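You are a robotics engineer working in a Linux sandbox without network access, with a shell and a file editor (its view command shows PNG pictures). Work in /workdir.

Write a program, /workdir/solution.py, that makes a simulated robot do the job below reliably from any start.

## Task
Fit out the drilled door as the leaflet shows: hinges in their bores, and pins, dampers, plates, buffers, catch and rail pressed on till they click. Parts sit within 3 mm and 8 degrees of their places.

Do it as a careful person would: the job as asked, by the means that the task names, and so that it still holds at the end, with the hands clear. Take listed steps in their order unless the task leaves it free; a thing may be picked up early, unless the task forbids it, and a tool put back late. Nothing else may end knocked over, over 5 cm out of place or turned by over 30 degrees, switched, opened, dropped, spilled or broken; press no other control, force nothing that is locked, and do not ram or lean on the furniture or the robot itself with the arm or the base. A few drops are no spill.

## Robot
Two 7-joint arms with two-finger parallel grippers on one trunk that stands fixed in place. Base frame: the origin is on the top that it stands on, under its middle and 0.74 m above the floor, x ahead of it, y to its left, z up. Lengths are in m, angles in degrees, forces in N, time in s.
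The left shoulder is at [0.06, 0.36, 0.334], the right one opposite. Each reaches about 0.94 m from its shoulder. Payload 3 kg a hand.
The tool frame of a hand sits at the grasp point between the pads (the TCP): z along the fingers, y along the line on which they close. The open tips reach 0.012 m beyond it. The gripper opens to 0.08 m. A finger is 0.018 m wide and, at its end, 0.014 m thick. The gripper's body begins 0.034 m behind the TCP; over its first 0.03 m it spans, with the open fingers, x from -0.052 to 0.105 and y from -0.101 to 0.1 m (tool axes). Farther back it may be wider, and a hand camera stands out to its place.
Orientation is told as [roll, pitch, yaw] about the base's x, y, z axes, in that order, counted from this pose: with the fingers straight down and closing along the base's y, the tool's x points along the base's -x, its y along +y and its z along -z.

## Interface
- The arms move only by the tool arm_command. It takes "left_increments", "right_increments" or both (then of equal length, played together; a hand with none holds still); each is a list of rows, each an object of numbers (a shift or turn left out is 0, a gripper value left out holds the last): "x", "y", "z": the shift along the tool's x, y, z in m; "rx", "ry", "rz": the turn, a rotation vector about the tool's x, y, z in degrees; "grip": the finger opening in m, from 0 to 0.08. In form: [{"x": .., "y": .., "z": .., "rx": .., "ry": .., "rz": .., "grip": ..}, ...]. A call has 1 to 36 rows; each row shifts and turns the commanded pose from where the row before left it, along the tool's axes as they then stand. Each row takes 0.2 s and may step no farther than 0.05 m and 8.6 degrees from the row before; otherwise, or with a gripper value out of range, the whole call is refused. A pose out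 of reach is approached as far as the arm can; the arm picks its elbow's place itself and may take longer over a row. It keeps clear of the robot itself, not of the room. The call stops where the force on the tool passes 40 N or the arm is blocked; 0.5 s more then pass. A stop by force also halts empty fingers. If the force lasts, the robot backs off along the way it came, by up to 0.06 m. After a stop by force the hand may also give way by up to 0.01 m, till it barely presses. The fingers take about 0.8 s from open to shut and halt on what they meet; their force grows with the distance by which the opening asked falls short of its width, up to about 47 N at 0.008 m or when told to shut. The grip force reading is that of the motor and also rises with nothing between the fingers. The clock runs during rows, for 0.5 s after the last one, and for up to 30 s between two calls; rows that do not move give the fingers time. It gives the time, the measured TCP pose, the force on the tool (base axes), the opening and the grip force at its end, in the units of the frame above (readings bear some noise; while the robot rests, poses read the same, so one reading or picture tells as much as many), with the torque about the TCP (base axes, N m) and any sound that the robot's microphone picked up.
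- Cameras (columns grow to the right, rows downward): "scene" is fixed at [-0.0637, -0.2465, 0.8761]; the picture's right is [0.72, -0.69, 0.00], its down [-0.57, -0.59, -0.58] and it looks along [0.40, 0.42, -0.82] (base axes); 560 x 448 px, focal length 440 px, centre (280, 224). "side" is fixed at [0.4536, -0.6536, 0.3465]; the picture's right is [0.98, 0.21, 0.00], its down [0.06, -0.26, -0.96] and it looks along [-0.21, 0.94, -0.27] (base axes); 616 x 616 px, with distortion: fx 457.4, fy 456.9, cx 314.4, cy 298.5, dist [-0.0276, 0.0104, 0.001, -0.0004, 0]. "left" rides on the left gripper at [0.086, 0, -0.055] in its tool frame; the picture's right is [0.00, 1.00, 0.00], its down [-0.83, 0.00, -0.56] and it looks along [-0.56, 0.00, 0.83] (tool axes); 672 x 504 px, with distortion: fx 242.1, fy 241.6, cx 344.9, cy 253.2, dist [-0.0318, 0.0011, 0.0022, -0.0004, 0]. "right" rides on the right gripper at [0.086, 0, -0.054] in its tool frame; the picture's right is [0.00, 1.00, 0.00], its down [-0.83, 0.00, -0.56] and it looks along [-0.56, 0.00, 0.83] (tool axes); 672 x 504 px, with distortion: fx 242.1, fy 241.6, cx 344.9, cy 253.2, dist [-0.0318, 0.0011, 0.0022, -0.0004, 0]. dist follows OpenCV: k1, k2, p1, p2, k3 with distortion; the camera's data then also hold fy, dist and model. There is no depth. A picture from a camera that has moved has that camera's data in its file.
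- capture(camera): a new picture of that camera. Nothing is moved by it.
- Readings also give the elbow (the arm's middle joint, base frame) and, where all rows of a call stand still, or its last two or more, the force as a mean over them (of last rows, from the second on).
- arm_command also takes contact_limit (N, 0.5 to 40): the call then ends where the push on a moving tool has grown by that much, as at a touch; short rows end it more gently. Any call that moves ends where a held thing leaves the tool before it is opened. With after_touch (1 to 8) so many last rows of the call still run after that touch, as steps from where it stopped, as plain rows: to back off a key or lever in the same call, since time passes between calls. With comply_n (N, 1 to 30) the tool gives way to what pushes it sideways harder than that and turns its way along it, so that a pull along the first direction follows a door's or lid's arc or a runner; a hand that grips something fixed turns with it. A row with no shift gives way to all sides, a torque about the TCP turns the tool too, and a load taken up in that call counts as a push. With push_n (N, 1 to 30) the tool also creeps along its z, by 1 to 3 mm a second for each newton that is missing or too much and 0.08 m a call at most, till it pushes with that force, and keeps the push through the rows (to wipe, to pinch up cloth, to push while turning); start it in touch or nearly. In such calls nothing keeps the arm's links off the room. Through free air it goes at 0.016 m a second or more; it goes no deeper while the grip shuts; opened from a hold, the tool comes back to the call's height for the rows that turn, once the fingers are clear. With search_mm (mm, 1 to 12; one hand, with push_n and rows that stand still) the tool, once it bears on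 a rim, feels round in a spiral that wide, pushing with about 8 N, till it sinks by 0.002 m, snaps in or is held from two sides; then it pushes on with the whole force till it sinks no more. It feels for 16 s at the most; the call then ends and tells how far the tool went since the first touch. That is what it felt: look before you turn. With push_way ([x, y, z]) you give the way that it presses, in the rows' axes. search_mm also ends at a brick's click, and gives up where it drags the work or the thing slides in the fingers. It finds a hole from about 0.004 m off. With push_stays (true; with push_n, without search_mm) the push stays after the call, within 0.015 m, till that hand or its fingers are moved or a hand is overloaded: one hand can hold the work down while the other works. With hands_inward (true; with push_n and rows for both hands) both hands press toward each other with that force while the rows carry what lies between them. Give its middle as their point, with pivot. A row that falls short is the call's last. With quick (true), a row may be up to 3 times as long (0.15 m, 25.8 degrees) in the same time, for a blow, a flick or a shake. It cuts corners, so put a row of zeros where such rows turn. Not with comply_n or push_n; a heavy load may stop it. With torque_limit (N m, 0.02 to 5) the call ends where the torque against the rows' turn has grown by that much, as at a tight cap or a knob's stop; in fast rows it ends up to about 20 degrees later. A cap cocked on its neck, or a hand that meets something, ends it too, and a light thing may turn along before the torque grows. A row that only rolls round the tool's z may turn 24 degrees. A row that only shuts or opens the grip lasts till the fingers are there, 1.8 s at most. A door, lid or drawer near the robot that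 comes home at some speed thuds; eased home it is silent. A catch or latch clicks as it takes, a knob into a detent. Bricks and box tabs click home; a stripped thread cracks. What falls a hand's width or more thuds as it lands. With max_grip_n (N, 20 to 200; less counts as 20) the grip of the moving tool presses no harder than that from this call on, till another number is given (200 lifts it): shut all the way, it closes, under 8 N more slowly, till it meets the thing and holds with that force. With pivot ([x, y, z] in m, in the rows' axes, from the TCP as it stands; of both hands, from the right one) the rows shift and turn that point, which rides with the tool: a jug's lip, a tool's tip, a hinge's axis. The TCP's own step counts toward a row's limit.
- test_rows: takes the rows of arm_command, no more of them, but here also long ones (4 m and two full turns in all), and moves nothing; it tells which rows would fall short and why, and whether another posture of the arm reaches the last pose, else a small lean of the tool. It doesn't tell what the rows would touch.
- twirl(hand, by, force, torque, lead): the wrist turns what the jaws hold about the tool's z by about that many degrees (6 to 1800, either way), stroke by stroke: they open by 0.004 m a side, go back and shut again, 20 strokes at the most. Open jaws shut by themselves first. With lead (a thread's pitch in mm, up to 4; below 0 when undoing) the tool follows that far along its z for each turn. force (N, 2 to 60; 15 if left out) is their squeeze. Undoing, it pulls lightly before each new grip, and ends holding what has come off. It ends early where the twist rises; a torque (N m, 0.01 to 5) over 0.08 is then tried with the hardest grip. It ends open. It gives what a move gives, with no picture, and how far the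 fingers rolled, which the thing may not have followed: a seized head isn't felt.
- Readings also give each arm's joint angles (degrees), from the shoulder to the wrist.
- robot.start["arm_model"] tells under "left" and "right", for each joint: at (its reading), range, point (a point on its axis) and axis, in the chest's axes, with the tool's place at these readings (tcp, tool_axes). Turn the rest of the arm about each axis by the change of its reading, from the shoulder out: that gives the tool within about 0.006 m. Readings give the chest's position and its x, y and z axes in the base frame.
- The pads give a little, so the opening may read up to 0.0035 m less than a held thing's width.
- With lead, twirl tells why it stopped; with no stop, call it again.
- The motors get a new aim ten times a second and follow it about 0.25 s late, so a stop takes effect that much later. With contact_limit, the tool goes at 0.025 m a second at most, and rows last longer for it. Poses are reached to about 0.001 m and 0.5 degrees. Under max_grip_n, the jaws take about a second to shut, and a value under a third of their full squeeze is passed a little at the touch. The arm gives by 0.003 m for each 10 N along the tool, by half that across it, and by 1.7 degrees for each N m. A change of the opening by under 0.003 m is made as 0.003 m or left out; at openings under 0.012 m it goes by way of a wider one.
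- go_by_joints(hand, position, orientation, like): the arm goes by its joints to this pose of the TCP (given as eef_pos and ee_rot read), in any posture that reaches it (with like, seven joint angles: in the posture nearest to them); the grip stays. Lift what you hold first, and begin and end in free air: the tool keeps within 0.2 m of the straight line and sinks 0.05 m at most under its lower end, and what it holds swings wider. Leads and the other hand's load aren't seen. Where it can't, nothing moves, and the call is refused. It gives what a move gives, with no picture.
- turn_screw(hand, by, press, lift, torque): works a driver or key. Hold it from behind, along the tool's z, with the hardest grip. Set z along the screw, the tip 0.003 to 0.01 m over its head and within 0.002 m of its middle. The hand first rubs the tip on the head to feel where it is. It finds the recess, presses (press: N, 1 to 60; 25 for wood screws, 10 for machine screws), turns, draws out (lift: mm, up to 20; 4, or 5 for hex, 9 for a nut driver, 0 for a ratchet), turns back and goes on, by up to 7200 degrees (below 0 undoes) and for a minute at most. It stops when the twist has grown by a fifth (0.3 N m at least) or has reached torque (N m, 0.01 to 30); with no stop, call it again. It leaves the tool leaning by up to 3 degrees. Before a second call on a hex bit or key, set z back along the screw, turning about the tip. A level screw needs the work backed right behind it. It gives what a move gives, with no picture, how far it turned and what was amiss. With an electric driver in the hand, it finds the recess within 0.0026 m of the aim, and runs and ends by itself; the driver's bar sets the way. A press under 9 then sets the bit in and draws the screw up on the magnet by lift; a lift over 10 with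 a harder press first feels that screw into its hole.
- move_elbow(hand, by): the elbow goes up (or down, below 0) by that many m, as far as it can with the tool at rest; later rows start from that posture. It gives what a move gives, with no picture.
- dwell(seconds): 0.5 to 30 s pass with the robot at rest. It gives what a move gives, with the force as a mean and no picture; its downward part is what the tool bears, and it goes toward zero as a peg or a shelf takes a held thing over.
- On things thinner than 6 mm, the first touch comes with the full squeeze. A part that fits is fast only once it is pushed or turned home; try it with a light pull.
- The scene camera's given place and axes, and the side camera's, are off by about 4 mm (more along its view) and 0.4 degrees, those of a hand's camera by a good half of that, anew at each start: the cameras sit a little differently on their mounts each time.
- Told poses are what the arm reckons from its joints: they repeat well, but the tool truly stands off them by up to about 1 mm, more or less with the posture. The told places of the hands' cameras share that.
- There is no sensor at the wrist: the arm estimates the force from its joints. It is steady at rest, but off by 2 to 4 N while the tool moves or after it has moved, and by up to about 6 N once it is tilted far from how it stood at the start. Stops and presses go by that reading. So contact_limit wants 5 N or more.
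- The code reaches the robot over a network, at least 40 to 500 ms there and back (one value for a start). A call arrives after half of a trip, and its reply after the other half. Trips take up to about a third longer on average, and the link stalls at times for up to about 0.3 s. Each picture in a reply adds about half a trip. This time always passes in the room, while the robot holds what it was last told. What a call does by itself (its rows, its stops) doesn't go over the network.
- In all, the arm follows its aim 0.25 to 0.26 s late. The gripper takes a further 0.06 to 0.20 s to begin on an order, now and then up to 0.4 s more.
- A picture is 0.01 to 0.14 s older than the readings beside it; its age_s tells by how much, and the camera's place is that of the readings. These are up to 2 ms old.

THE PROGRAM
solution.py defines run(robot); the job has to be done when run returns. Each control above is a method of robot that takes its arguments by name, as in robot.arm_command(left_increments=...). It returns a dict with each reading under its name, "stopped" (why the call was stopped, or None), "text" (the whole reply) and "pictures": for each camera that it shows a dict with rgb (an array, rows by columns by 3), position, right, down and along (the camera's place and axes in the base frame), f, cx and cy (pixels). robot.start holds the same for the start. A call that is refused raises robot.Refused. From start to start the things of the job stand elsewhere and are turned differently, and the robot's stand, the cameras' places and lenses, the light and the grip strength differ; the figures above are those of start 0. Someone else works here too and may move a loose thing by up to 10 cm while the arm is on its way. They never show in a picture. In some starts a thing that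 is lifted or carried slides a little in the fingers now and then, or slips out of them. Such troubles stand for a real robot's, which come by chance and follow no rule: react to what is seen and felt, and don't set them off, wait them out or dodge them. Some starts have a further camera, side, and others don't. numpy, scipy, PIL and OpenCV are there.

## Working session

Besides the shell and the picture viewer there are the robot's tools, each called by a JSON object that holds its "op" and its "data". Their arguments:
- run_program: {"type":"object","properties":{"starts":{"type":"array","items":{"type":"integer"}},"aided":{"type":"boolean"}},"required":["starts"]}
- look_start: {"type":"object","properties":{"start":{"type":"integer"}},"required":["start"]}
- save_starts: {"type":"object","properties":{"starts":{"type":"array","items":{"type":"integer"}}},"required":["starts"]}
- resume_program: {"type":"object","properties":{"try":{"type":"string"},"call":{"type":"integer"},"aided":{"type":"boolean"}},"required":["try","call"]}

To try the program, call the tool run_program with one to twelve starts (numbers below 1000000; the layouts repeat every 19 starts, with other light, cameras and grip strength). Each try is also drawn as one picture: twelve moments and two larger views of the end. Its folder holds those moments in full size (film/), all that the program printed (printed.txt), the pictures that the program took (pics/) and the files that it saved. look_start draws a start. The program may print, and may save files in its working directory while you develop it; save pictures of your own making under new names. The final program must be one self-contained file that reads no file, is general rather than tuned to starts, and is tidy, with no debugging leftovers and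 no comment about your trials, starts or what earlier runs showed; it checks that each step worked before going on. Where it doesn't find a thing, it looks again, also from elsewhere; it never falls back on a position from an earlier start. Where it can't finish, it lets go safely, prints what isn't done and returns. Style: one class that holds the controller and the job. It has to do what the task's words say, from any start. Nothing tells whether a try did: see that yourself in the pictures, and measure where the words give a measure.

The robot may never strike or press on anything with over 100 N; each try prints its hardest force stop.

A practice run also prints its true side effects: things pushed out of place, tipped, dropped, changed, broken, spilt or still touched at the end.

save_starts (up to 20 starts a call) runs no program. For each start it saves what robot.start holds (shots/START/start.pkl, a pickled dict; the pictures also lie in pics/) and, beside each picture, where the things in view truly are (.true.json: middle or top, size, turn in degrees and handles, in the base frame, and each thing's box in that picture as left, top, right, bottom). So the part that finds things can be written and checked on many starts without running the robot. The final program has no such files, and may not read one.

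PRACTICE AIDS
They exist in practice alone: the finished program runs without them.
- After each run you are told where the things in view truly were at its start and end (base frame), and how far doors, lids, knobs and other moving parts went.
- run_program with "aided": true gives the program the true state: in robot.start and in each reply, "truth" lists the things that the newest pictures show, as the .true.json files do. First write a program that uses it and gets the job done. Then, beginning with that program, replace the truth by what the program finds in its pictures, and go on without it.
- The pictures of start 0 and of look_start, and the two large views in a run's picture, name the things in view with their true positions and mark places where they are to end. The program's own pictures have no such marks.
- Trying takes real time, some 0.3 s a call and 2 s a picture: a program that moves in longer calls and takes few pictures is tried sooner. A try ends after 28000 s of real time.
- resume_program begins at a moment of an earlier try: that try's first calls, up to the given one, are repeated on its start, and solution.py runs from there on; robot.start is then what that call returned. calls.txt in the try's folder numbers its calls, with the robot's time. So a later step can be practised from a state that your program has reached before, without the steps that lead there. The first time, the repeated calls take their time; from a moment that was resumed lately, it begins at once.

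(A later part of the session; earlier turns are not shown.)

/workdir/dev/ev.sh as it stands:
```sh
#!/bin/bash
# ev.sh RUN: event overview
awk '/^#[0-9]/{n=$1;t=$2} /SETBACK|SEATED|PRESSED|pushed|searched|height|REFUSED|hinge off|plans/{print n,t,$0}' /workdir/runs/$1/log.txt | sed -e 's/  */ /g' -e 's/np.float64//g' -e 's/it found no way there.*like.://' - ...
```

{"op": "run_program", "data": {"starts": [63,97,58,68,69,70,71,72,73,74,76,77], "aided": true}}

```text
start 63: the program ran to its end; ended at 1660 s after 967 calls; force stops 0; side effects: none; picture: runs/030_start63/film.png
truly, at the start (base frame, m): cup hinge middle [0.405, 0.538, 0.016], turned -14.0 degrees; cup hinge middle [0.325, 0.345, 0.044], turned -90.0 degrees; hinge damper middle [0.513, 0.381, 0.011], turned 145.0 degrees; cross plate middle [0.236, 0.34, 0.021], turned -90.0 degrees; hinge damper middle [0.27, 0.403, 0.02], turned 114.0 degrees; cross plate middle [0.226, 0.488, 0.017], turned -75.0 degrees; locking pin middle [0.328, -0.173, 0.015], turned 74.0 degrees; locking pin middle [0.176, -0.188, 0.015], turned -169.0 degrees; locking pin middle [0.287, -0.145, 0.024], turned -90.0 degrees; locking pin middle [0.238, -0.186, 0.015], turned 52.0 degrees; door buffer middle [0.525, -0.14, 0.007], turned 159.0 degrees; door buffer middle [0.431, 0.03, 0.016], turned 43.0 degrees; catch button middle [0.188, -0.253, 0.02], turned 134.0 degrees; glove rail middle [0.31, -0.22, 0.04], turned 0.0 degrees; door leaflet middle [0.587, 0.126, 0.133], turned -90.0 degrees; green kit board middle [0.31, 0.095, 0.013], turned -90.0 degrees
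truly, at the end (base frame, m): cup hinge middle [0.38, -0.011, 0.05], turned -90.0 degrees; cup hinge middle [0.379, 0.199, 0.05], turned -90.0 degrees; hinge damper middle [0.382, -0.011, 0.048], turned -90.0 degrees; cross plate middle [0.391, -0.011, 0.071], turned -90.0 degrees; hinge damper middle [0.381, 0.199, 0.048], turned -91.0 degrees; cross plate middle [0.389, 0.199, 0.071], turned -91.0 degrees; locking pin middle [0.372, 0.175, 0.028], turned 34.0 degrees; locking pin middle [0.372, 0.013, 0.028], turned -111.0 degrees; locking pin middle [0.372, 0.223, 0.028], turned -134.0 degrees; locking pin middle [0.373, -0.035, 0.028], turned 106.0 degrees; door buffer middle [0.201, -0.061, 0.028], turned 37.0 degrees; door buffer middle [0.201, 0.249, 0.028], turned 112.0 degrees; catch button middle [0.203, 0.094, 0.026], turned -2.0 degrees; glove rail middle [0.266, 0.094, 0.042], turned -90.0 degrees; chopstick middle [0.176, -0.67, 0.002], turned -90.0 degrees; chopstick middle [0.16, -0.67, 0.002], turned -90.0 degrees
The door is fitted out.

start 97: the program ran to its end; ended at 1723 s after 936 calls; force stops 0; side effects: none; picture: runs/030_start97/film.png
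truly, at the start (base frame, m): cup hinge middle [0.484, 0.429, 0.035], turned 140.0 degrees; cup hinge middle [0.358, 0.231, 0.044], turned 98.0 degrees; hinge damper middle [0.346, 0.449, 0.011], turned 136.0 degrees; cross plate middle [0.242, 0.279, 0.021], turned 21.0 degrees; hinge damper middle [0.359, 0.365, 0.02], turned -141.0 degrees; cross plate middle [0.46, 0.281, 0.021], turned 61.0 degrees; locking pin middle [0.315, -0.28, 0.015], turned -91.0 degrees; locking pin middle [0.331, -0.215, 0.015], turned -92.0 degrees; locking pin middle [0.206, -0.287, 0.015], turned 167.0 degrees; locking pin middle [0.275, -0.292, 0.015], turned -118.0 degrees; door buffer middle [0.438, -0.047, 0.016], turned -105.0 degrees; door buffer middle [0.421, -0.286, 0.016], turned 166.0 degrees; catch button middle [0.332, -0.397, 0.011], turned 89.0 degrees; glove rail middle [0.31, -0.32, 0.04], turned 0.0 degrees; door leaflet middle [0.571, -0.014, 0.133], turned -90.0 degrees; green kit board middle [0.31, -0.005, 0.013], turned -90.0 degrees
truly, at the end (base frame, m): cup hinge middle [0.38, -0.11, 0.05], turned -90.0 degrees; cup hinge middle [0.379, 0.1, 0.05], turned -90.0 degrees; hinge damper middle [0.381, 0.1, 0.048], turned -90.0 degrees; cross plate middle [0.39, 0.1, 0.071], turned -90.0 degrees; hinge damper middle [0.382, -0.11, 0.048], turned -90.0 degrees; cross plate middle [0.391, -0.11, 0.071], turned -89.0 degrees; locking pin middle [0.372, -0.134, 0.029], turned 66.0 degrees; locking pin middle [0.372, 0.076, 0.028], turned 37.0 degrees; locking pin middle [0.372, 0.124, 0.028], turned -135.0 degrees; locking pin middle [0.372, -0.086, 0.028], turned -110.0 degrees; door buffer middle [0.201, -0.16, 0.028], turned 55.0 degrees; door buffer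 middle [0.201, 0.15, 0.028], turned -2.0 degrees; catch button middle [0.203, -0.005, 0.026], turned -105.0 degrees; glove rail middle [0.266, -0.005, 0.042], turned -90.0 degrees; chopstick middle [0.176, -0.77, 0.002], turned -90.0 degrees; chopstick middle [0.16, -0.77, 0.002], turned -90.0 degrees
The door is fitted out.

start 58: the program ran to its end; ended at 1595 s after 908 calls; force stops 0; side effects: none; picture: runs/030_start58/film.png
truly, at the start (base frame, m): cup hinge middle [0.406, 0.508, 0.044], turned 116.0 degrees; cup hinge middle [0.325, 0.445, 0.044], turned -90.0 degrees; hinge damper middle [0.309, 0.544, 0.02], turned 105.0 degrees; cross plate middle [0.236, 0.44, 0.021], turned -90.0 degrees; hinge damper middle [0.378, 0.643, 0.011], turned 23.0 degrees; cross plate middle [0.115, 0.614, 0.012], turned 144.0 degrees; locking pin middle [0.195, -0.045, 0.024], turned -90.0 degrees; locking pin middle [0.204, -0.079, 0.015], turned 32.0 degrees; locking pin middle [0.262, -0.087, 0.015], turned 22.0 degrees; locking pin middle [0.321, -0.009, 0.015], turned 60.0 degrees; door buffer middle [0.438, 0.003, 0.016], turned 154.0 degrees; door buffer middle [0.256, -0.156, 0.016], turned 67.0 degrees; catch button middle [0.101, -0.179, 0.009], turned 95.0 degrees; glove rail middle [0.31, -0.12, 0.04], turned 0.0 degrees; door leaflet middle [0.579, 0.187, 0.133], turned -92.0 degrees; green kit board middle [0.31, 0.195, 0.013], turned -90.0 degrees
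truly, at the end (base frame, m): cup hinge middle [0.38, 0.299, 0.05], turned -91.0 degrees; cup hinge middle [0.379, 0.09, 0.05], turned -91.0 degrees; hinge damper middle [0.382, 0.299, 0.048], turned -91.0 degrees; cross plate middle [0.39, 0.09, 0.071], turned -91.0 degrees; hinge damper middle [0.382, 0.09, 0.048], turned -90.0 degrees; cross plate middle [0.391, 0.299, 0.071], turned -91.0 degrees; locking pin middle [0.372, 0.066, 0.028], turned -149.0 degrees; locking pin middle [0.372, 0.114, 0.029], turned -57.0 degrees; locking pin middle [0.373, 0.276, 0.028], turned 72.0 degrees; door buffer middle [0.202, 0.35, 0.028], turned 167.0 degrees; door buffer middle [0.201, 0.04, 0.028], turned 98.0 degrees; catch button middle [0.203, 0.195, 0.026], turned 40.0 degrees; glove rail middle [0.266, 0.195, 0.042], turned -90.0 degrees; chopstick middle [0.176, -0.57, 0.002], turned -90.0 degrees; chopstick middle [0.16, -0.57, 0.002], turned -90.0 degrees; spoon middle [0.12, -0.569, 0.003], turned -90.0 degrees
The door is fitted out.

start 68: the program ran to its end; ended at 1903 s after 1037 calls; force stops 1, the hardest at 40 N; side effects: none; picture: runs/030_start68/film.png
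truly, at the start (base frame, m): cup hinge middle [0.39, 0.564, 0.044], turned -12.0 degrees; cup hinge middle [0.325, 0.445, 0.044], turned -90.0 degrees; hinge damper middle [0.325, 0.598, 0.011], turned 173.0 degrees; cross plate middle [0.222, 0.482, 0.021], turned 107.0 degrees; hinge damper middle [0.127, 0.534, 0.011], turned -100.0 degrees; cross plate middle [0.229, 0.573, 0.021], turned 50.0 degrees; locking pin middle [0.195, -0.045, 0.024], turned -90.0 degrees; locking pin middle [0.164, -0.088, 0.015], turned 64.0 degrees; locking pin middle [0.287, -0.045, 0.024], turned -90.0 degrees; locking pin middle [0.271, -0.088, 0.015], turned 65.0 degrees; door buffer middle [0.271, -0.165, 0.016], turned 172.0 degrees; door buffer middle [0.449, -0.075, 0.016], turned 85.0 degrees; catch button middle [0.156, -0.178, 0.02], turned -30.0 degrees; glove rail middle [0.31, -0.12, 0.04], turned 0.0 degrees; door leaflet middle [0.565, 0.195, 0.133], turned -90.0 degrees; green kit board middle [0.31, 0.195, 0.013], turned -90.0 degrees
truly, at the end (base frame, m): cup hinge middle [0.378, 0.091, 0.05], turned -91.0 degrees; cup hinge middle [0.379, 0.301, 0.05], turned -90.0 degrees; hinge damper middle [0.381, 0.091, 0.048], turned -91.0 degrees; cross plate middle [0.39, 0.301, 0.071], turned -90.0 degrees; hinge damper middle [0.382, 0.301, 0.048], turned -91.0 degrees; cross plate middle [0.389, 0.091, 0.071], turned -91.0 degrees; locking pin middle [0.372, 0.325, 0.028], turned 60.0 degrees; locking pin middle [0.372, 0.115, 0.028], turned -85.0 degrees; locking pin middle [0.372, 0.277, 0.028], turned 104.0 degrees; locking pin middle [0.371, 0.067, 0.028], turned 64.0 degrees; door buffer middle [0.2, 0.042, 0.028], turned 79.0 degrees; door buffer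 middle [0.201, 0.352, 0.028], turned 74.0 degrees; catch button middle [0.202, 0.197, 0.026], turned 135.0 degrees; glove rail middle [0.265, 0.197, 0.042], turned -90.0 degrees; chopstick middle [0.176, -0.57, 0.002], turned -90.0 degrees; chopstick middle [0.16, -0.57, 0.002], turned -90.0 degrees
The door is fitted out.

start 69: the program ran to its end; ended at 1565 s after 873 calls; force stops 1, the hardest at 40 N; side effects: none; picture: runs/030_start69/film.png
truly, at the start (base frame, m): cup hinge middle [0.322, 0.498, 0.038], turned 146.0 degrees; cup hinge middle [0.322, 0.373, 0.044], turned -5.0 degrees; hinge damper middle [0.495, 0.428, 0.011], turned 93.0 degrees; cross plate middle [0.236, 0.34, 0.021], turned -90.0 degrees; hinge damper middle [0.487, 0.513, 0.011], turned -8.0 degrees; cross plate middle [0.409, 0.365, 0.021], turned 23.0 degrees; locking pin middle [0.235, -0.19, 0.015], turned 120.0 degrees; locking pin middle [0.159, -0.173, 0.015], turned 21.0 degrees; locking pin middle [0.309, -0.179, 0.015], turned 25.0 degrees; locking pin middle [0.201, -0.175, 0.015], turned 36.0 degrees; door buffer middle [0.158, -0.269, 0.016], turned 58.0 degrees; door buffer middle [0.481, -0.221, 0.01], turned 34.0 degrees; catch button middle [0.478, -0.176, 0.011], turned -46.0 degrees; glove rail middle [0.31, -0.22, 0.04], turned 0.0 degrees; door leaflet middle [0.576, 0.093, 0.133], turned -89.0 degrees; green kit board middle [0.31, 0.095, 0.013], turned -90.0 degrees
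truly, at the end (base frame, m): cup hinge middle [0.38, -0.011, 0.05], turned -90.0 degrees; cup hinge middle [0.38, 0.199, 0.05], turned -90.0 degrees; hinge damper middle [0.382, -0.011, 0.048], turned -90.0 degrees; cross plate middle [0.391, -0.011, 0.071], turned -90.0 degrees; hinge damper middle [0.383, 0.199, 0.048], turned -90.0 degrees; cross plate middle [0.391, 0.2, 0.071], turned -91.0 degrees; locking pin middle [0.373, 0.223, 0.028], turned -82.0 degrees; locking pin middle [0.373, 0.175, 0.029], turned 31.0 degrees; locking pin middle [0.373, 0.013, 0.028], turned -59.0 degrees; locking pin middle [0.373, -0.035, 0.028], turned 30.0 degrees; door buffer middle [0.201, -0.061, 0.028], turned -168.0 degrees; door buffer middle [0.202, 0.249, 0.028], turned -32.0 degrees; catch button middle [0.203, 0.094, 0.026], turned 29.0 degrees; glove rail middle [0.266, 0.094, 0.042], turned -90.0 degrees; chopstick middle [0.176, -0.67, 0.002], turned -90.0 degrees; chopstick middle [0.16, -0.67, 0.002], turned -90.0 degrees
The door is fitted out.

start 70: the program ran to its end; ended at 1627 s after 934 calls; force stops 1, the hardest at 40 N; side effects: none; picture: runs/030_start70/film.png
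truly, at the start (base frame, m): cup hinge middle [0.188, 0.564, 0.044], turned -162.0 degrees; cup hinge middle [0.325, 0.445, 0.044], turned -90.0 degrees; hinge damper middle [0.366, 0.508, 0.02], turned -76.0 degrees; cross plate middle [0.236, 0.44, 0.021], turned -90.0 degrees; hinge damper middle [0.473, 0.504, 0.017], turned -104.0 degrees; cross plate middle [0.485, 0.618, 0.012], turned 167.0 degrees; locking pin middle [0.348, -0.018, 0.015], turned -82.0 degrees; locking pin middle [0.063, 0.068, 0.006], turned -69.0 degrees; locking pin middle [0.287, -0.045, 0.024], turned -90.0 degrees; locking pin middle [0.349, -0.078, 0.015], turned 154.0 degrees; door buffer middle [0.441, 0.114, 0.016], turned 131.0 degrees; door buffer middle [0.405, -0.084, 0.016], turned 82.0 degrees; catch button middle [0.148, -0.143, 0.011], turned 52.0 degrees; glove rail middle [0.31, -0.12, 0.04], turned 0.0 degrees; door leaflet middle [0.565, 0.195, 0.133], turned -90.0 degrees; green kit board middle [0.31, 0.195, 0.013], turned -90.0 degrees
truly, at the end (base frame, m): cup hinge middle [0.379, 0.09, 0.05], turned -91.0 degrees; cup hinge middle [0.379, 0.301, 0.05], turned -90.0 degrees; hinge damper middle [0.381, 0.3, 0.048], turned -90.0 degrees; cross plate middle [0.39, 0.3, 0.071], turned -90.0 degrees; hinge damper middle [0.381, 0.09, 0.048], turned -92.0 degrees; cross plate middle [0.389, 0.09, 0.071], turned -90.0 degrees; locking pin middle [0.372, 0.114, 0.028], turned -128.0 degrees; locking pin middle [0.372, 0.324, 0.028], turned 143.0 degrees; locking pin middle [0.372, 0.276, 0.028], turned 104.0 degrees; locking pin middle [0.372, 0.066, 0.028], turned 81.0 degrees; door buffer middle [0.201, 0.35, 0.028], turned 156.0 degrees; door buffer middle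 [0.201, 0.04, 0.028], turned -33.0 degrees; catch button middle [0.203, 0.195, 0.026], turned 126.0 degrees; glove rail middle [0.266, 0.195, 0.042], turned -90.0 degrees; chopstick middle [0.176, -0.57, 0.002], turned -90.0 degrees; chopstick middle [0.16, -0.57, 0.002], turned -90.0 degrees
The door is fitted out.

start 71: the program ran to its end; ended at 1687 s after 935 calls; force stops 0; side effects: none; picture: runs/030_start71/film.png
truly, at the start (base frame, m): cup hinge middle [0.298, 0.512, 0.016], turned 60.0 degrees; cup hinge middle [0.34, 0.35, 0.044], turned -116.0 degrees; hinge damper middle [0.287, 0.423, 0.02], turned 66.0 degrees; cross plate middle [0.236, 0.34, 0.021], turned -90.0 degrees; hinge damper middle [0.274, 0.487, 0.016], turned -157.0 degrees; cross plate middle [0.461, 0.378, 0.021], turned -87.0 degrees; locking pin middle [0.273, -0.174, 0.015], turned -9.0 degrees; locking pin middle [0.302, -0.174, 0.015], turned 150.0 degrees; locking pin middle [0.24, -0.184, 0.015], turned 126.0 degrees; locking pin middle [0.33, -0.17, 0.015], turned 93.0 degrees; door buffer middle [0.443, -0.118, 0.016], turned -154.0 degrees; door buffer middle [0.343, -0.262, 0.016], turned -171.0 degrees; catch button middle [0.2, -0.281, 0.02], turned 34.0 degrees; glove rail middle [0.31, -0.22, 0.04], turned 0.0 degrees; door leaflet middle [0.573, 0.072, 0.133], turned -88.0 degrees; green kit board middle [0.31, 0.095, 0.013], turned -90.0 degrees
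truly, at the end (base frame, m): cup hinge middle [0.38, -0.01, 0.05], turned -90.0 degrees; cup hinge middle [0.38, 0.2, 0.05], turned -90.0 degrees; hinge damper middle [0.382, -0.01, 0.048], turned -90.0 degrees; cross plate middle [0.391, -0.01, 0.071], turned -90.0 degrees; hinge damper middle [0.382, 0.2, 0.048], turned -90.0 degrees; cross plate middle [0.391, 0.2, 0.071], turned -89.0 degrees; locking pin middle [0.373, 0.175, 0.029], turned 46.0 degrees; locking pin middle [0.373, 0.013, 0.028], turned -14.0 degrees; locking pin middle [0.373, -0.035, 0.028], turned 59.0 degrees; door buffer middle [0.202, -0.061, 0.028], turned 73.0 degrees; catch button middle [0.203, 0.094, 0.026], turned -85.0 degrees; glove rail middle [0.266, 0.094, 0.042], turned -90.0 degrees; chopstick middle [0.176, -0.67, 0.002], turned -90.0 degrees; chopstick middle [0.16, -0.67, 0.002], turned -90.0 degrees; spoon middle [0.12, -0.669, 0.003], turned -90.0 degrees
truly, parts that move: brown pizza box right front ear turns from 90 (shut) to 0 (open) degrees: -0 at the start, -0 to -0 on the way, -0 at the end
The door is fitted out.

start 72: the program ran to its end; ended at 1771 s after 1003 calls; force stops 0; side effects: none; picture: runs/030_start72/film.png
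truly, at the start (base frame, m): cup hinge middle [0.385, 0.535, 0.035], turned -35.0 degrees; cup hinge middle [0.325, 0.345, 0.044], turned -90.0 degrees; hinge damper middle [0.149, 0.449, 0.018], turned -48.0 degrees; cross plate middle [0.222, 0.383, 0.021], turned 121.0 degrees; hinge damper middle [0.505, 0.361, 0.011], turned 107.0 degrees; cross plate middle [0.245, 0.476, 0.021], turned -137.0 degrees; locking pin middle [0.224, -0.172, 0.015], turned 127.0 degrees; locking pin middle [0.292, -0.174, 0.015], turned 170.0 degrees; locking pin middle [0.287, -0.145, 0.024], turned -90.0 degrees; locking pin middle [0.343, -0.19, 0.015], turned 101.0 degrees; door buffer middle [0.508, -0.152, 0.007], turned 42.0 degrees; door buffer middle [0.425, -0.042, 0.016], turned 124.0 degrees; catch button middle [0.261, -0.278, 0.02], turned -55.0 degrees; glove rail middle [0.31, -0.22, 0.04], turned 0.0 degrees; door leaflet middle [0.583, 0.097, 0.133], turned -90.0 degrees; drilled door middle [0.29, 0.095, 0.018], turned -90.0 degrees
truly, at the end (base frame, m): cup hinge middle [0.377, -0.01, 0.05], turned -90.0 degrees; cup hinge middle [0.379, 0.2, 0.05], turned -90.0 degrees; hinge damper middle [0.38, -0.01, 0.048], turned -89.0 degrees; cross plate middle [0.388, -0.01, 0.071], turned -90.0 degrees; hinge damper middle [0.381, 0.2, 0.048], turned -90.0 degrees; cross plate middle [0.389, 0.2, 0.071], turned -90.0 degrees; locking pin middle [0.371, -0.034, 0.028], turned 48.0 degrees; locking pin middle [0.371, 0.014, 0.028], turned -51.0 degrees; locking pin middle [0.372, 0.176, 0.028], turned 0.0 degrees; locking pin middle [0.372, 0.224, 0.028], turned -95.0 degrees; door buffer middle [0.2, 0.25, 0.028], turned -173.0 degrees; door buffer middle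 [0.2, -0.06, 0.028], turned 142.0 degrees; catch button middle [0.202, 0.095, 0.026], turned -100.0 degrees; glove rail middle [0.265, 0.095, 0.042], turned -90.0 degrees; chopstick middle [0.176, -0.67, 0.002], turned -90.0 degrees; chopstick middle [0.16, -0.67, 0.002], turned -90.0 degrees
The door is fitted out.

start 73: the program ran to its end; ended at 1513 s after 932 calls; force stops 0; side effects: none; picture: runs/030_start73/film.png
truly, at the start (base frame, m): cup hinge middle [0.528, 0.485, 0.016], turned -74.0 degrees; cup hinge middle [0.325, 0.345, 0.044], turned -90.0 degrees; hinge damper middle [0.402, 0.337, 0.02], turned -108.0 degrees; cross plate middle [0.236, 0.34, 0.021], turned -90.0 degrees; hinge damper middle [0.203, 0.464, 0.02], turned -97.0 degrees; cross plate middle [0.264, 0.449, 0.021], turned 127.0 degrees; locking pin middle [0.195, -0.145, 0.024], turned -90.0 degrees; locking pin middle [0.332, -0.118, 0.015], turned 6.0 degrees; locking pin middle [0.287, -0.145, 0.024], turned -90.0 degrees; locking pin middle [0.196, -0.184, 0.015], turned 36.0 degrees; door buffer middle [0.21, -0.311, 0.007], turned -51.0 degrees; door buffer middle [0.338, -0.28, 0.016], turned 127.0 degrees; catch button middle [0.127, -0.249, 0.011], turned 18.0 degrees; glove rail middle [0.31, -0.22, 0.04], turned 0.0 degrees; door leaflet middle [0.577, 0.106, 0.133], turned -92.0 degrees
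truly, at the end (base frame, m): cup hinge middle [0.38, -0.01, 0.05], turned -90.0 degrees; cup hinge middle [0.379, 0.2, 0.05], turned -90.0 degrees; hinge damper middle [0.382, 0.2, 0.048], turned -90.0 degrees; cross plate middle [0.391, -0.01, 0.071], turned -90.0 degrees; hinge damper middle [0.382, -0.01, 0.048], turned -90.0 degrees; cross plate middle [0.39, 0.2, 0.071], turned -89.0 degrees; locking pin middle [0.373, 0.014, 0.028], turned -15.0 degrees; locking pin middle [0.373, 0.224, 0.028], turned -65.0 degrees; locking pin middle [0.373, 0.176, 0.028], turned -2.0 degrees; locking pin middle [0.373, -0.034, 0.029], turned 100.0 degrees; door buffer middle [0.201, -0.06, 0.028], turned 68.0 degrees; door buffer middle [0.201, 0.25, 0.028], turned -150.0 degrees; catch button middle [0.203, 0.095, 0.026], turned 79.0 degrees; glove rail middle [0.266, 0.095, 0.042], turned -90.0 degrees; chopstick middle [0.176, -0.67, 0.002], turned -90.0 degrees; chopstick middle [0.16, -0.67, 0.002], turned -90.0 degrees
The door is fitted out.

start 74: the program ran to its end; ended at 1988 s after 1141 calls; force stops 1, the hardest at 42 N; side effects: none; picture: runs/030_start74/film.png
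truly, at the start (base frame, m): cup hinge middle [0.52, 0.372, 0.035], turned -180.0 degrees; cup hinge middle [0.347, 0.378, 0.044], turned 91.0 degrees; hinge damper middle [0.298, 0.519, 0.011], turned -164.0 degrees; cross plate middle [0.236, 0.34, 0.021], turned -90.0 degrees; hinge damper middle [0.219, 0.501, 0.011], turned -151.0 degrees; cross plate middle [0.147, 0.486, 0.01], turned 32.0 degrees; locking pin middle [0.345, -0.109, 0.015], turned 117.0 degrees; locking pin middle [0.206, -0.178, 0.015], turned 38.0 degrees; locking pin middle [0.242, -0.18, 0.015], turned 105.0 degrees; locking pin middle [0.131, -0.189, 0.006], turned 32.0 degrees; door buffer middle [0.346, -0.314, 0.007], turned 165.0 degrees; door buffer middle [0.297, -0.318, 0.007], turned 31.0 degrees; catch button middle [0.231, -0.291, 0.011], turned -132.0 degrees; glove rail middle [0.31, -0.22, 0.04], turned 0.0 degrees; door leaflet middle [0.565, 0.095, 0.133], turned -90.0 degrees
truly, at the end (base frame, m): cup hinge middle [0.378, -0.01, 0.05], turned -91.0 degrees; cup hinge middle [0.379, 0.2, 0.05], turned -91.0 degrees; hinge damper middle [0.382, 0.2, 0.048], turned -91.0 degrees; cross plate middle [0.389, -0.01, 0.071], turned -91.0 degrees; hinge damper middle [0.381, -0.01, 0.048], turned -89.0 degrees; cross plate middle [0.39, 0.2, 0.071], turned -91.0 degrees; locking pin middle [0.372, 0.224, 0.028], turned -112.0 degrees; locking pin middle [0.372, 0.014, 0.028], turned -49.0 degrees; locking pin middle [0.372, -0.034, 0.028], turned -70.0 degrees; locking pin middle [0.372, 0.176, 0.028], turned -177.0 degrees; door buffer middle [0.2, -0.06, 0.028], turned -20.0 degrees; door buffer middle [0.201, 0.25, 0.028], turned 58.0 degrees; catch button middle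 [0.203, 0.095, 0.026], turned 153.0 degrees; glove rail middle [0.266, 0.095, 0.042], turned -90.0 degrees; chopstick middle [0.176, -0.67, 0.002], turned -90.0 degrees; chopstick middle [0.16, -0.67, 0.002], turned -90.0 degrees
The door is fitted out.

start 76: the program ran to its end; ended at 1865 s after 1001 calls; force stops 2, the hardest at 41 N; side effects: none; picture: runs/030_start76/film.png
truly, at the start (base frame, m): cup hinge middle [0.205, 0.635, 0.016], turned 27.0 degrees; cup hinge middle [0.325, 0.445, 0.044], turned -90.0 degrees; hinge damper middle [0.451, 0.583, 0.018], turned -39.0 degrees; cross plate middle [0.236, 0.44, 0.021], turned -90.0 degrees; hinge damper middle [0.433, 0.322, 0.02], turned 163.0 degrees; cross plate middle [0.13, 0.549, 0.01], turned 106.0 degrees; locking pin middle [0.231, -0.09, 0.015], turned 60.0 degrees; locking pin middle [0.34, -0.014, 0.015], turned 76.0 degrees; locking pin middle [0.287, -0.045, 0.024], turned -90.0 degrees; locking pin middle [0.295, -0.093, 0.015], turned 136.0 degrees; door buffer middle [0.307, -0.149, 0.016], turned 79.0 degrees; door buffer middle [0.492, -0.085, 0.007], turned -121.0 degrees; catch button middle [0.271, -0.171, 0.02], turned -100.0 degrees; glove rail middle [0.31, -0.12, 0.04], turned 0.0 degrees; door leaflet middle [0.565, 0.195, 0.133], turned -90.0 degrees; green kit board middle [0.31, 0.195, 0.013], turned -90.0 degrees
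truly, at the end (base frame, m): cup hinge middle [0.379, 0.09, 0.05], turned -90.0 degrees; cup hinge middle [0.379, 0.301, 0.05], turned -90.0 degrees; hinge damper middle [0.382, 0.09, 0.048], turned -89.0 degrees; cross plate middle [0.389, 0.301, 0.071], turned -90.0 degrees; hinge damper middle [0.381, 0.301, 0.048], turned -90.0 degrees; cross plate middle [0.39, 0.09, 0.071], turned -90.0 degrees; locking pin middle [0.372, 0.325, 0.028], turned -75.0 degrees; locking pin middle [0.373, 0.067, 0.028], turned -13.0 degrees; locking pin middle [0.372, 0.277, 0.028], turned 107.0 degrees; locking pin middle [0.373, 0.115, 0.028], turned 76.0 degrees; door buffer middle [0.201, 0.04, 0.028], turned 105.0 degrees; door buffer middle [0.201, 0.35, 0.028], turned 123.0 degrees; catch button middle [0.203, 0.195, 0.026], turned 80.0 degrees; glove rail middle [0.266, 0.196, 0.042], turned -90.0 degrees; chopstick middle [0.176, -0.57, 0.002], turned -90.0 degrees; chopstick middle [0.16, -0.57, 0.002], turned -90.0 degrees
The door is fitted out.

start 77: the program ran to its end; ended at 1544 s after 904 calls; force stops 0; side effects: none; picture: runs/030_start77/film.png
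truly, at the start (base frame, m): cup hinge middle [0.406, 0.508, 0.044], turned 116.0 degrees; cup hinge middle [0.325, 0.445, 0.044], turned -90.0 degrees; hinge damper middle [0.309, 0.544, 0.02], turned 105.0 degrees; cross plate middle [0.236, 0.44, 0.021], turned -90.0 degrees; hinge damper middle [0.378, 0.643, 0.011], turned 23.0 degrees; cross plate middle [0.115, 0.614, 0.012], turned 144.0 degrees; locking pin middle [0.195, -0.045, 0.024], turned -90.0 degrees; locking pin middle [0.204, -0.079, 0.015], turned 32.0 degrees; locking pin middle [0.262, -0.087, 0.015], turned 22.0 degrees; locking pin middle [0.321, -0.009, 0.015], turned 60.0 degrees; door buffer middle [0.438, 0.003, 0.016], turned 154.0 degrees; door buffer middle [0.256, -0.156, 0.016], turned 67.0 degrees; catch button middle [0.101, -0.179, 0.009], turned 95.0 degrees; glove rail middle [0.31, -0.12, 0.04], turned 0.0 degrees; door leaflet middle [0.579, 0.187, 0.133], turned -92.0 degrees; green kit board middle [0.31, 0.195, 0.013], turned -90.0 degrees
truly, at the end (base frame, m): cup hinge middle [0.38, 0.09, 0.05], turned -90.0 degrees; cup hinge middle [0.38, 0.299, 0.05], turned -90.0 degrees; hinge damper middle [0.382, 0.09, 0.048], turned -90.0 degrees; cross plate middle [0.392, 0.299, 0.071], turned -90.0 degrees; hinge damper middle [0.383, 0.299, 0.048], turned -90.0 degrees; cross plate middle [0.391, 0.09, 0.071], turned -90.0 degrees; locking pin middle [0.373, 0.065, 0.028], turned -118.0 degrees; locking pin middle [0.373, 0.275, 0.029], turned 45.0 degrees; door buffer middle [0.201, 0.349, 0.028], turned -168.0 degrees; door buffer middle [0.202, 0.039, 0.028], turned 83.0 degrees; catch button middle [0.203, 0.194, 0.026], turned 145.0 degrees; glove rail middle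 [0.266, 0.194, 0.042], turned -90.0 degrees; chopstick middle [0.176, -0.57, 0.002], turned -90.0 degrees; chopstick middle [0.16, -0.57, 0.002], turned -90.0 degrees; spoon middle [0.12, -0.569, 0.003], turned -90.0 degrees
The door is fitted out.
```

```bash
cd /workdir/dev; cp -r src src_030; for r in 63 97 58 68 69 70 71 72 73 74 76 77; do echo -n "$r: "; grep SETBACK ../runs/030_start$r/log.txt | sed 's/.*SETBACK //' | sort | uniq -c | sed 's/  */ /g' | tr '\n' ';'; echo -n " thuds: "; grep -c -i "thud" ../runs/030_start$r/log.txt; done; grep -i -h "thud" ../runs/030_start*/log.txt | cut -c1-250 | head -5; ls ../runs/030_start71 ../runs/030_start71/film | grep -v -E "^(v|ck)[0-9]"
```

```text
63:  1 the fingers do not close on the pin; 1 the fingers do not close on the plate; 1 the pin has been moved; 1 the pin is not where it was; 1 the plate is not where it was; thuds: 0
97:  1 no free way for the right arm; 1 the buffer has been moved; 1 the buffer is not where it was; 1 the pin has been moved; thuds: 0
58:  2 no free way for the left arm; 1 no place to look from; thuds: 0
68:  14 no free way for the left arm; 1 the buffer is not where it was; 1 the damper has slipped away; 1 the pin has slipped away; 1 the plate is not seen between the fingers; thuds: 1
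69:  1 no free way for the left arm; 1 no place to look from; thuds: 0
70:  3 no free way for the left arm; 1 the fingers do not close on the pin; 1 the pin has slipped away; 1 the plate has been moved; 1 the plate is not where it was; thuds: 0
71:  1 no free way for the right arm; 2 the fingers do not close on the plate; thuds: 0
72:  2 no damper within reach; 4 no free way for the left arm; 1 the fingers do not close on the pin; thuds: 0
73:  1 no catch within reach; 2 no free way for the left arm; 1 the hand does not get where it should; 1 the hinge has been moved; 1 the hinge has slipped away; 1 the hinge is not where it was; thuds: 0
74:  1 the damper has been moved; 1 the damper is not where it was; 1 the hand does not get where it should; 1 the plate does not click; thuds: 0
76:  1 no free way for the left arm; 1 the hinge does not go in; thuds: 0
77:  1 no free way for the left arm; 1 the catch is not where it was; thuds: 0
#497 t957 w1519 L J err [  3.8 106.  -46.5] dq 54 -> [396.3 435.4 181.1] [-25.6  23.6 -34.1] F [-0.2  1.1  0.5] gap 0.0 q [-35, 0, 22, 141, 2, 73, -43] heard: thud | stops so far: 1, the hardest at 40 N | stopped (left hand): the held thing left the 
../runs/030_start71:
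calls.txt
film
film.png
log.txt
pics
printed.txt
solution.py

../runs/030_start71/film:
00_0s.png
01_51s.png
02_89s.png
03_192s.png
04_268s.png
05_416s.png
06_573s.png
07_826s.png
08_969s.png
09_1199s.png
10_1402s.png
11_1687s.png
```

View /workdir/runs/030_start71/film.png

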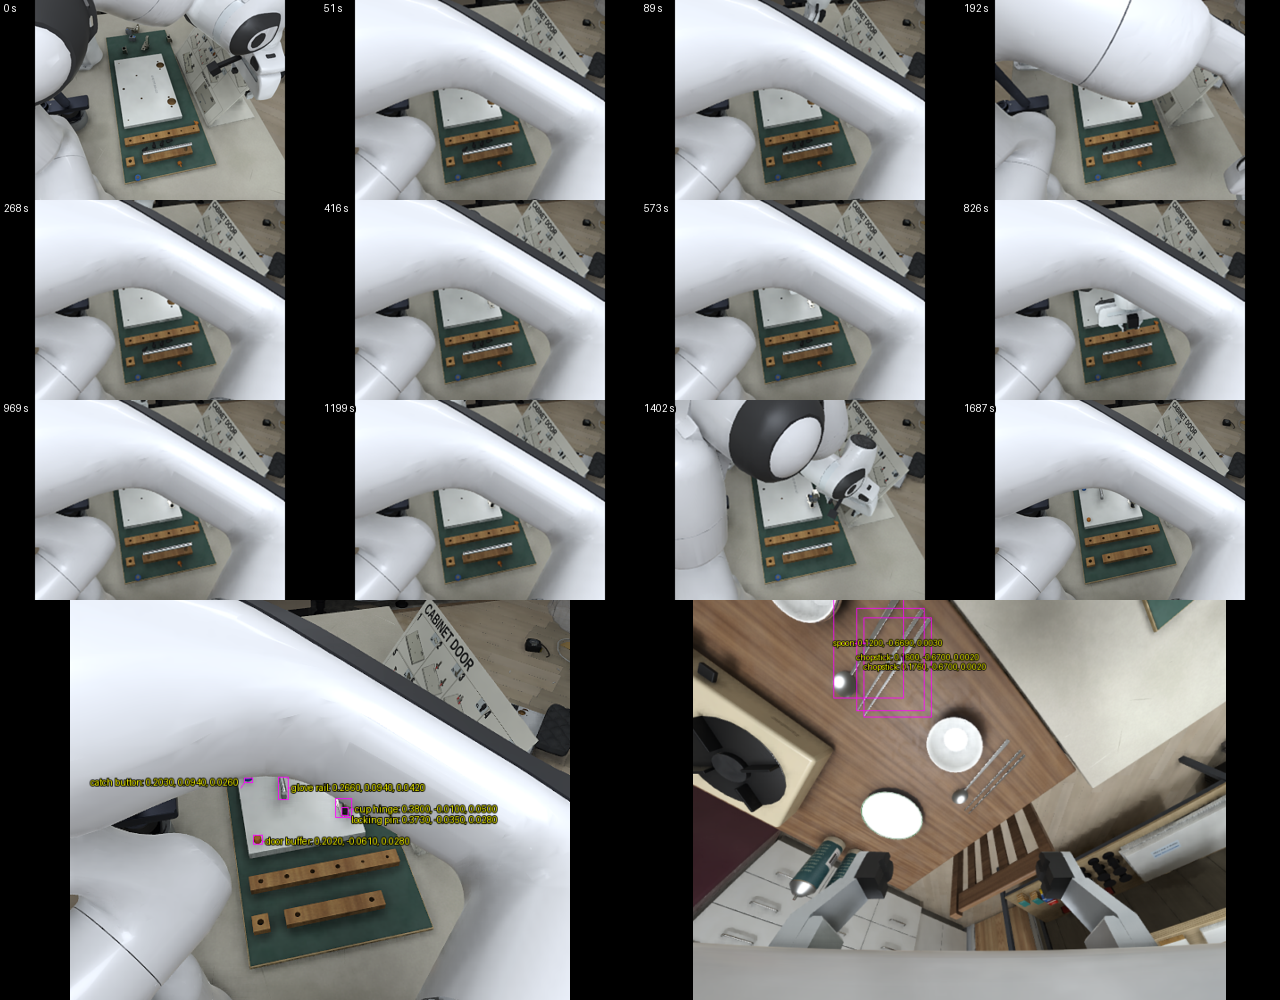

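```bash
cd /workdir/dev; for r in 58 71 77; do echo $r; grep -B1 "SEATED\|PRESSED" ../runs/030_start$r/log.txt | grep TRUTH | grep -E "pin|buffer" | sed 's/  */ /g' | cut -c1-40 | tr '\n' ';'; echo; done; W=170 ./ev.sh 030_start68 | cut -c1-170 | head -70
```

```text
58
 TRUTH pin [372. 324. 29.] yaw -67.0 til; TRUTH pin [372. 276. 28.] yaw 72.0 tilt; TRUTH pin [372. 113. 29.] yaw -57.0 til; TRUTH pin [372. 66. 28.] yaw -149.0 til; TRUTH buffer [201. 350. 28.] yaw 167.0 ; TRUTH buffer [201. 40. 28.] yaw 98.0 ti;
71
 TRUTH pin [372. 224. 28.] yaw -65.0 til; TRUTH pin [372. 176. 28.] yaw 45.0 tilt; TRUTH pin [371. 14. 28.] yaw -14.0 tilt; TRUTH pin [372. -35. 28.] yaw 59.0 tilt; TRUTH buffer [200. 249. 28.] yaw 114.0 ; TRUTH buffer [201. -61. 28.] yaw 73.0 t;
77
 TRUTH pin [372. 324. 28.] yaw -102.0 ti; TRUTH pin [372. 276. 28.] yaw 45.0 tilt; TRUTH pin [372. 113. 33.] yaw -100.0 ti; TRUTH pin [372. 66. 28.] yaw -119.0 til; TRUTH buffer [201. 349. 28.] yaw -168.0; TRUTH buffer [202. 39. 28.] yaw 83.0 ti;
 plan hinge; height 0.73 of 12; pushed 0.73 [-0.1 -0. ] 0;#96 t227 SEATED hinge True
 plan hinge; height 0.16 of 12; pushed 0.16 [ 1.1 -0.3] 0;#128 t280 SEATED hinge True
 plan pin;#149 t322 #- go_by_joints REFUSED [112.376, 41.247, -101.472, 159.04, 51.34, 59.573, 71.0]}
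 height 10.09 of 12.3; pushed 4.7 [0.6 0.2] 0;#163 t345 SEATED pin False
#175 t363 PRESSED pin 0.76 1 False
 plan pin; height 11.32 of 12.3; pushed 5.15 [1.3 0.9] 0;#213 t435 SEATED pin False
#225 t452 PRESSED pin 0.83 1 False
 plan pin;#250 t501 SETBACK the pin has slipped away
 plan pin;#300 t607 #- go_by_joints REFUSED [83.807, 4.572, -46.219, 129.328, 13.692, 66.364, 7.5]}
 height 10.41 of 12.3; pushed 0.61 [-0. 1.2] 1;#315 t631 SEATED pin True
 plan pin; height 5.18 of 12.3; pushed 0.49 [ 0.7 -0.1] 1;#374 t732 SEATED pin True
 plan damper;#399 t779 #- go_by_joints REFUSED [-86.33, -11.445, 57.359, 136.466, 121.083, 10.922, -152.467]}
#399 t779 #- go_by_joints REFUSED [-86.105, -24.97, 55.183, 161.598, 113.974, 14.807, -132.6]}
#399 t779 #- go_by_joints REFUSED [-64.167, -2.325, 34.875, 157.07, 110.094, -7.391, -134.467]}
#399 t779 SETBACK no free way for the left arm
#401 t784 #- go_by_joints REFUSED [-28.908, -0.935, 13.697, 153.48, 75.433, 3.62, -86.0]}
#401 t784 #- go_by_joints REFUSED [-48.332, 1.962, 7.568, 147.28, 146.188, 20.0, -175.0]}
#401 t784 #- go_by_joints REFUSED [-35.147, 2.377, 16.208, 155.313, 91.755, 20.0, -108.85]}
#401 t784 SETBACK no free way for the left arm
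#405 t793 #- go_by_joints REFUSED [99.55, 13.435, -91.479, 155.614, 98.472, 19.874, -80.3]}
 plan damper; height 3.02 of 48; pushed 1.69 [ 0.1 -1.6] 1;#474 t917 SEATED damper True
 plan damper;#497 t957 SETBACK the damper has slipped away
 plan damper; height 34.67 of 48; pushed 1.08 [-0.3 0. ] 1;#564 t1077 SEATED damper True
 plan plate;#603 t1146 SETBACK the plate is not seen between the fingers
 height 17.76 of 26; pushed 1.3 [ 1.9 -1. ] 1;#628 t1186 SEATED plate True
 plan plate; height 24.12 of 26; searched 2.47 [ 2.3 -0.5]; pushed 0.78 [ 2.8 -0.3] 1;#660 t1239 SEATED plate True
 plan buffer; plan buffer;#736 t1377 SETBACK no free way for the left arm
#736 t1377 SETBACK no free way for the left arm
#736 t1377 SETBACK no free way for the left arm
#736 t1377 SETBACK no free way for the left arm
 plan buffer;#761 t1424 SETBACK no free way for the left arm
#761 t1424 SETBACK no free way for the left arm
#761 t1424 SETBACK no free way for the left arm
#761 t1424 SETBACK no free way for the left arm
 plan buffer;#784 t1462 SETBACK no free way for the left arm
#784 t1462 SETBACK no free way for the left arm
#784 t1462 SETBACK no free way for the left arm
#784 t1462 SETBACK no free way for the left arm
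#798 t1490 SETBACK the buffer is not where it was
 plan buffer; height 1.57 of 9.1; pushed -0.0 [-0.1 -0.2] 1;#863 t1608 SEATED buffer True
 plan buffer; plan buffer; height 0.67 of 9.1; pushed -0.74 [-0.3 -1.2] 1;#947 t1752 SEATED buffer True
 plan catch; height 10.9 of 12; pushed 0.8 [-0.6 -0.5] 1;#987 t1825 SEATED catch True
 plan rail; height -0.06 of 11; pushed -1.56 [-0.1 -0. ] 1;#1023 t1893 SEATED rail True
```

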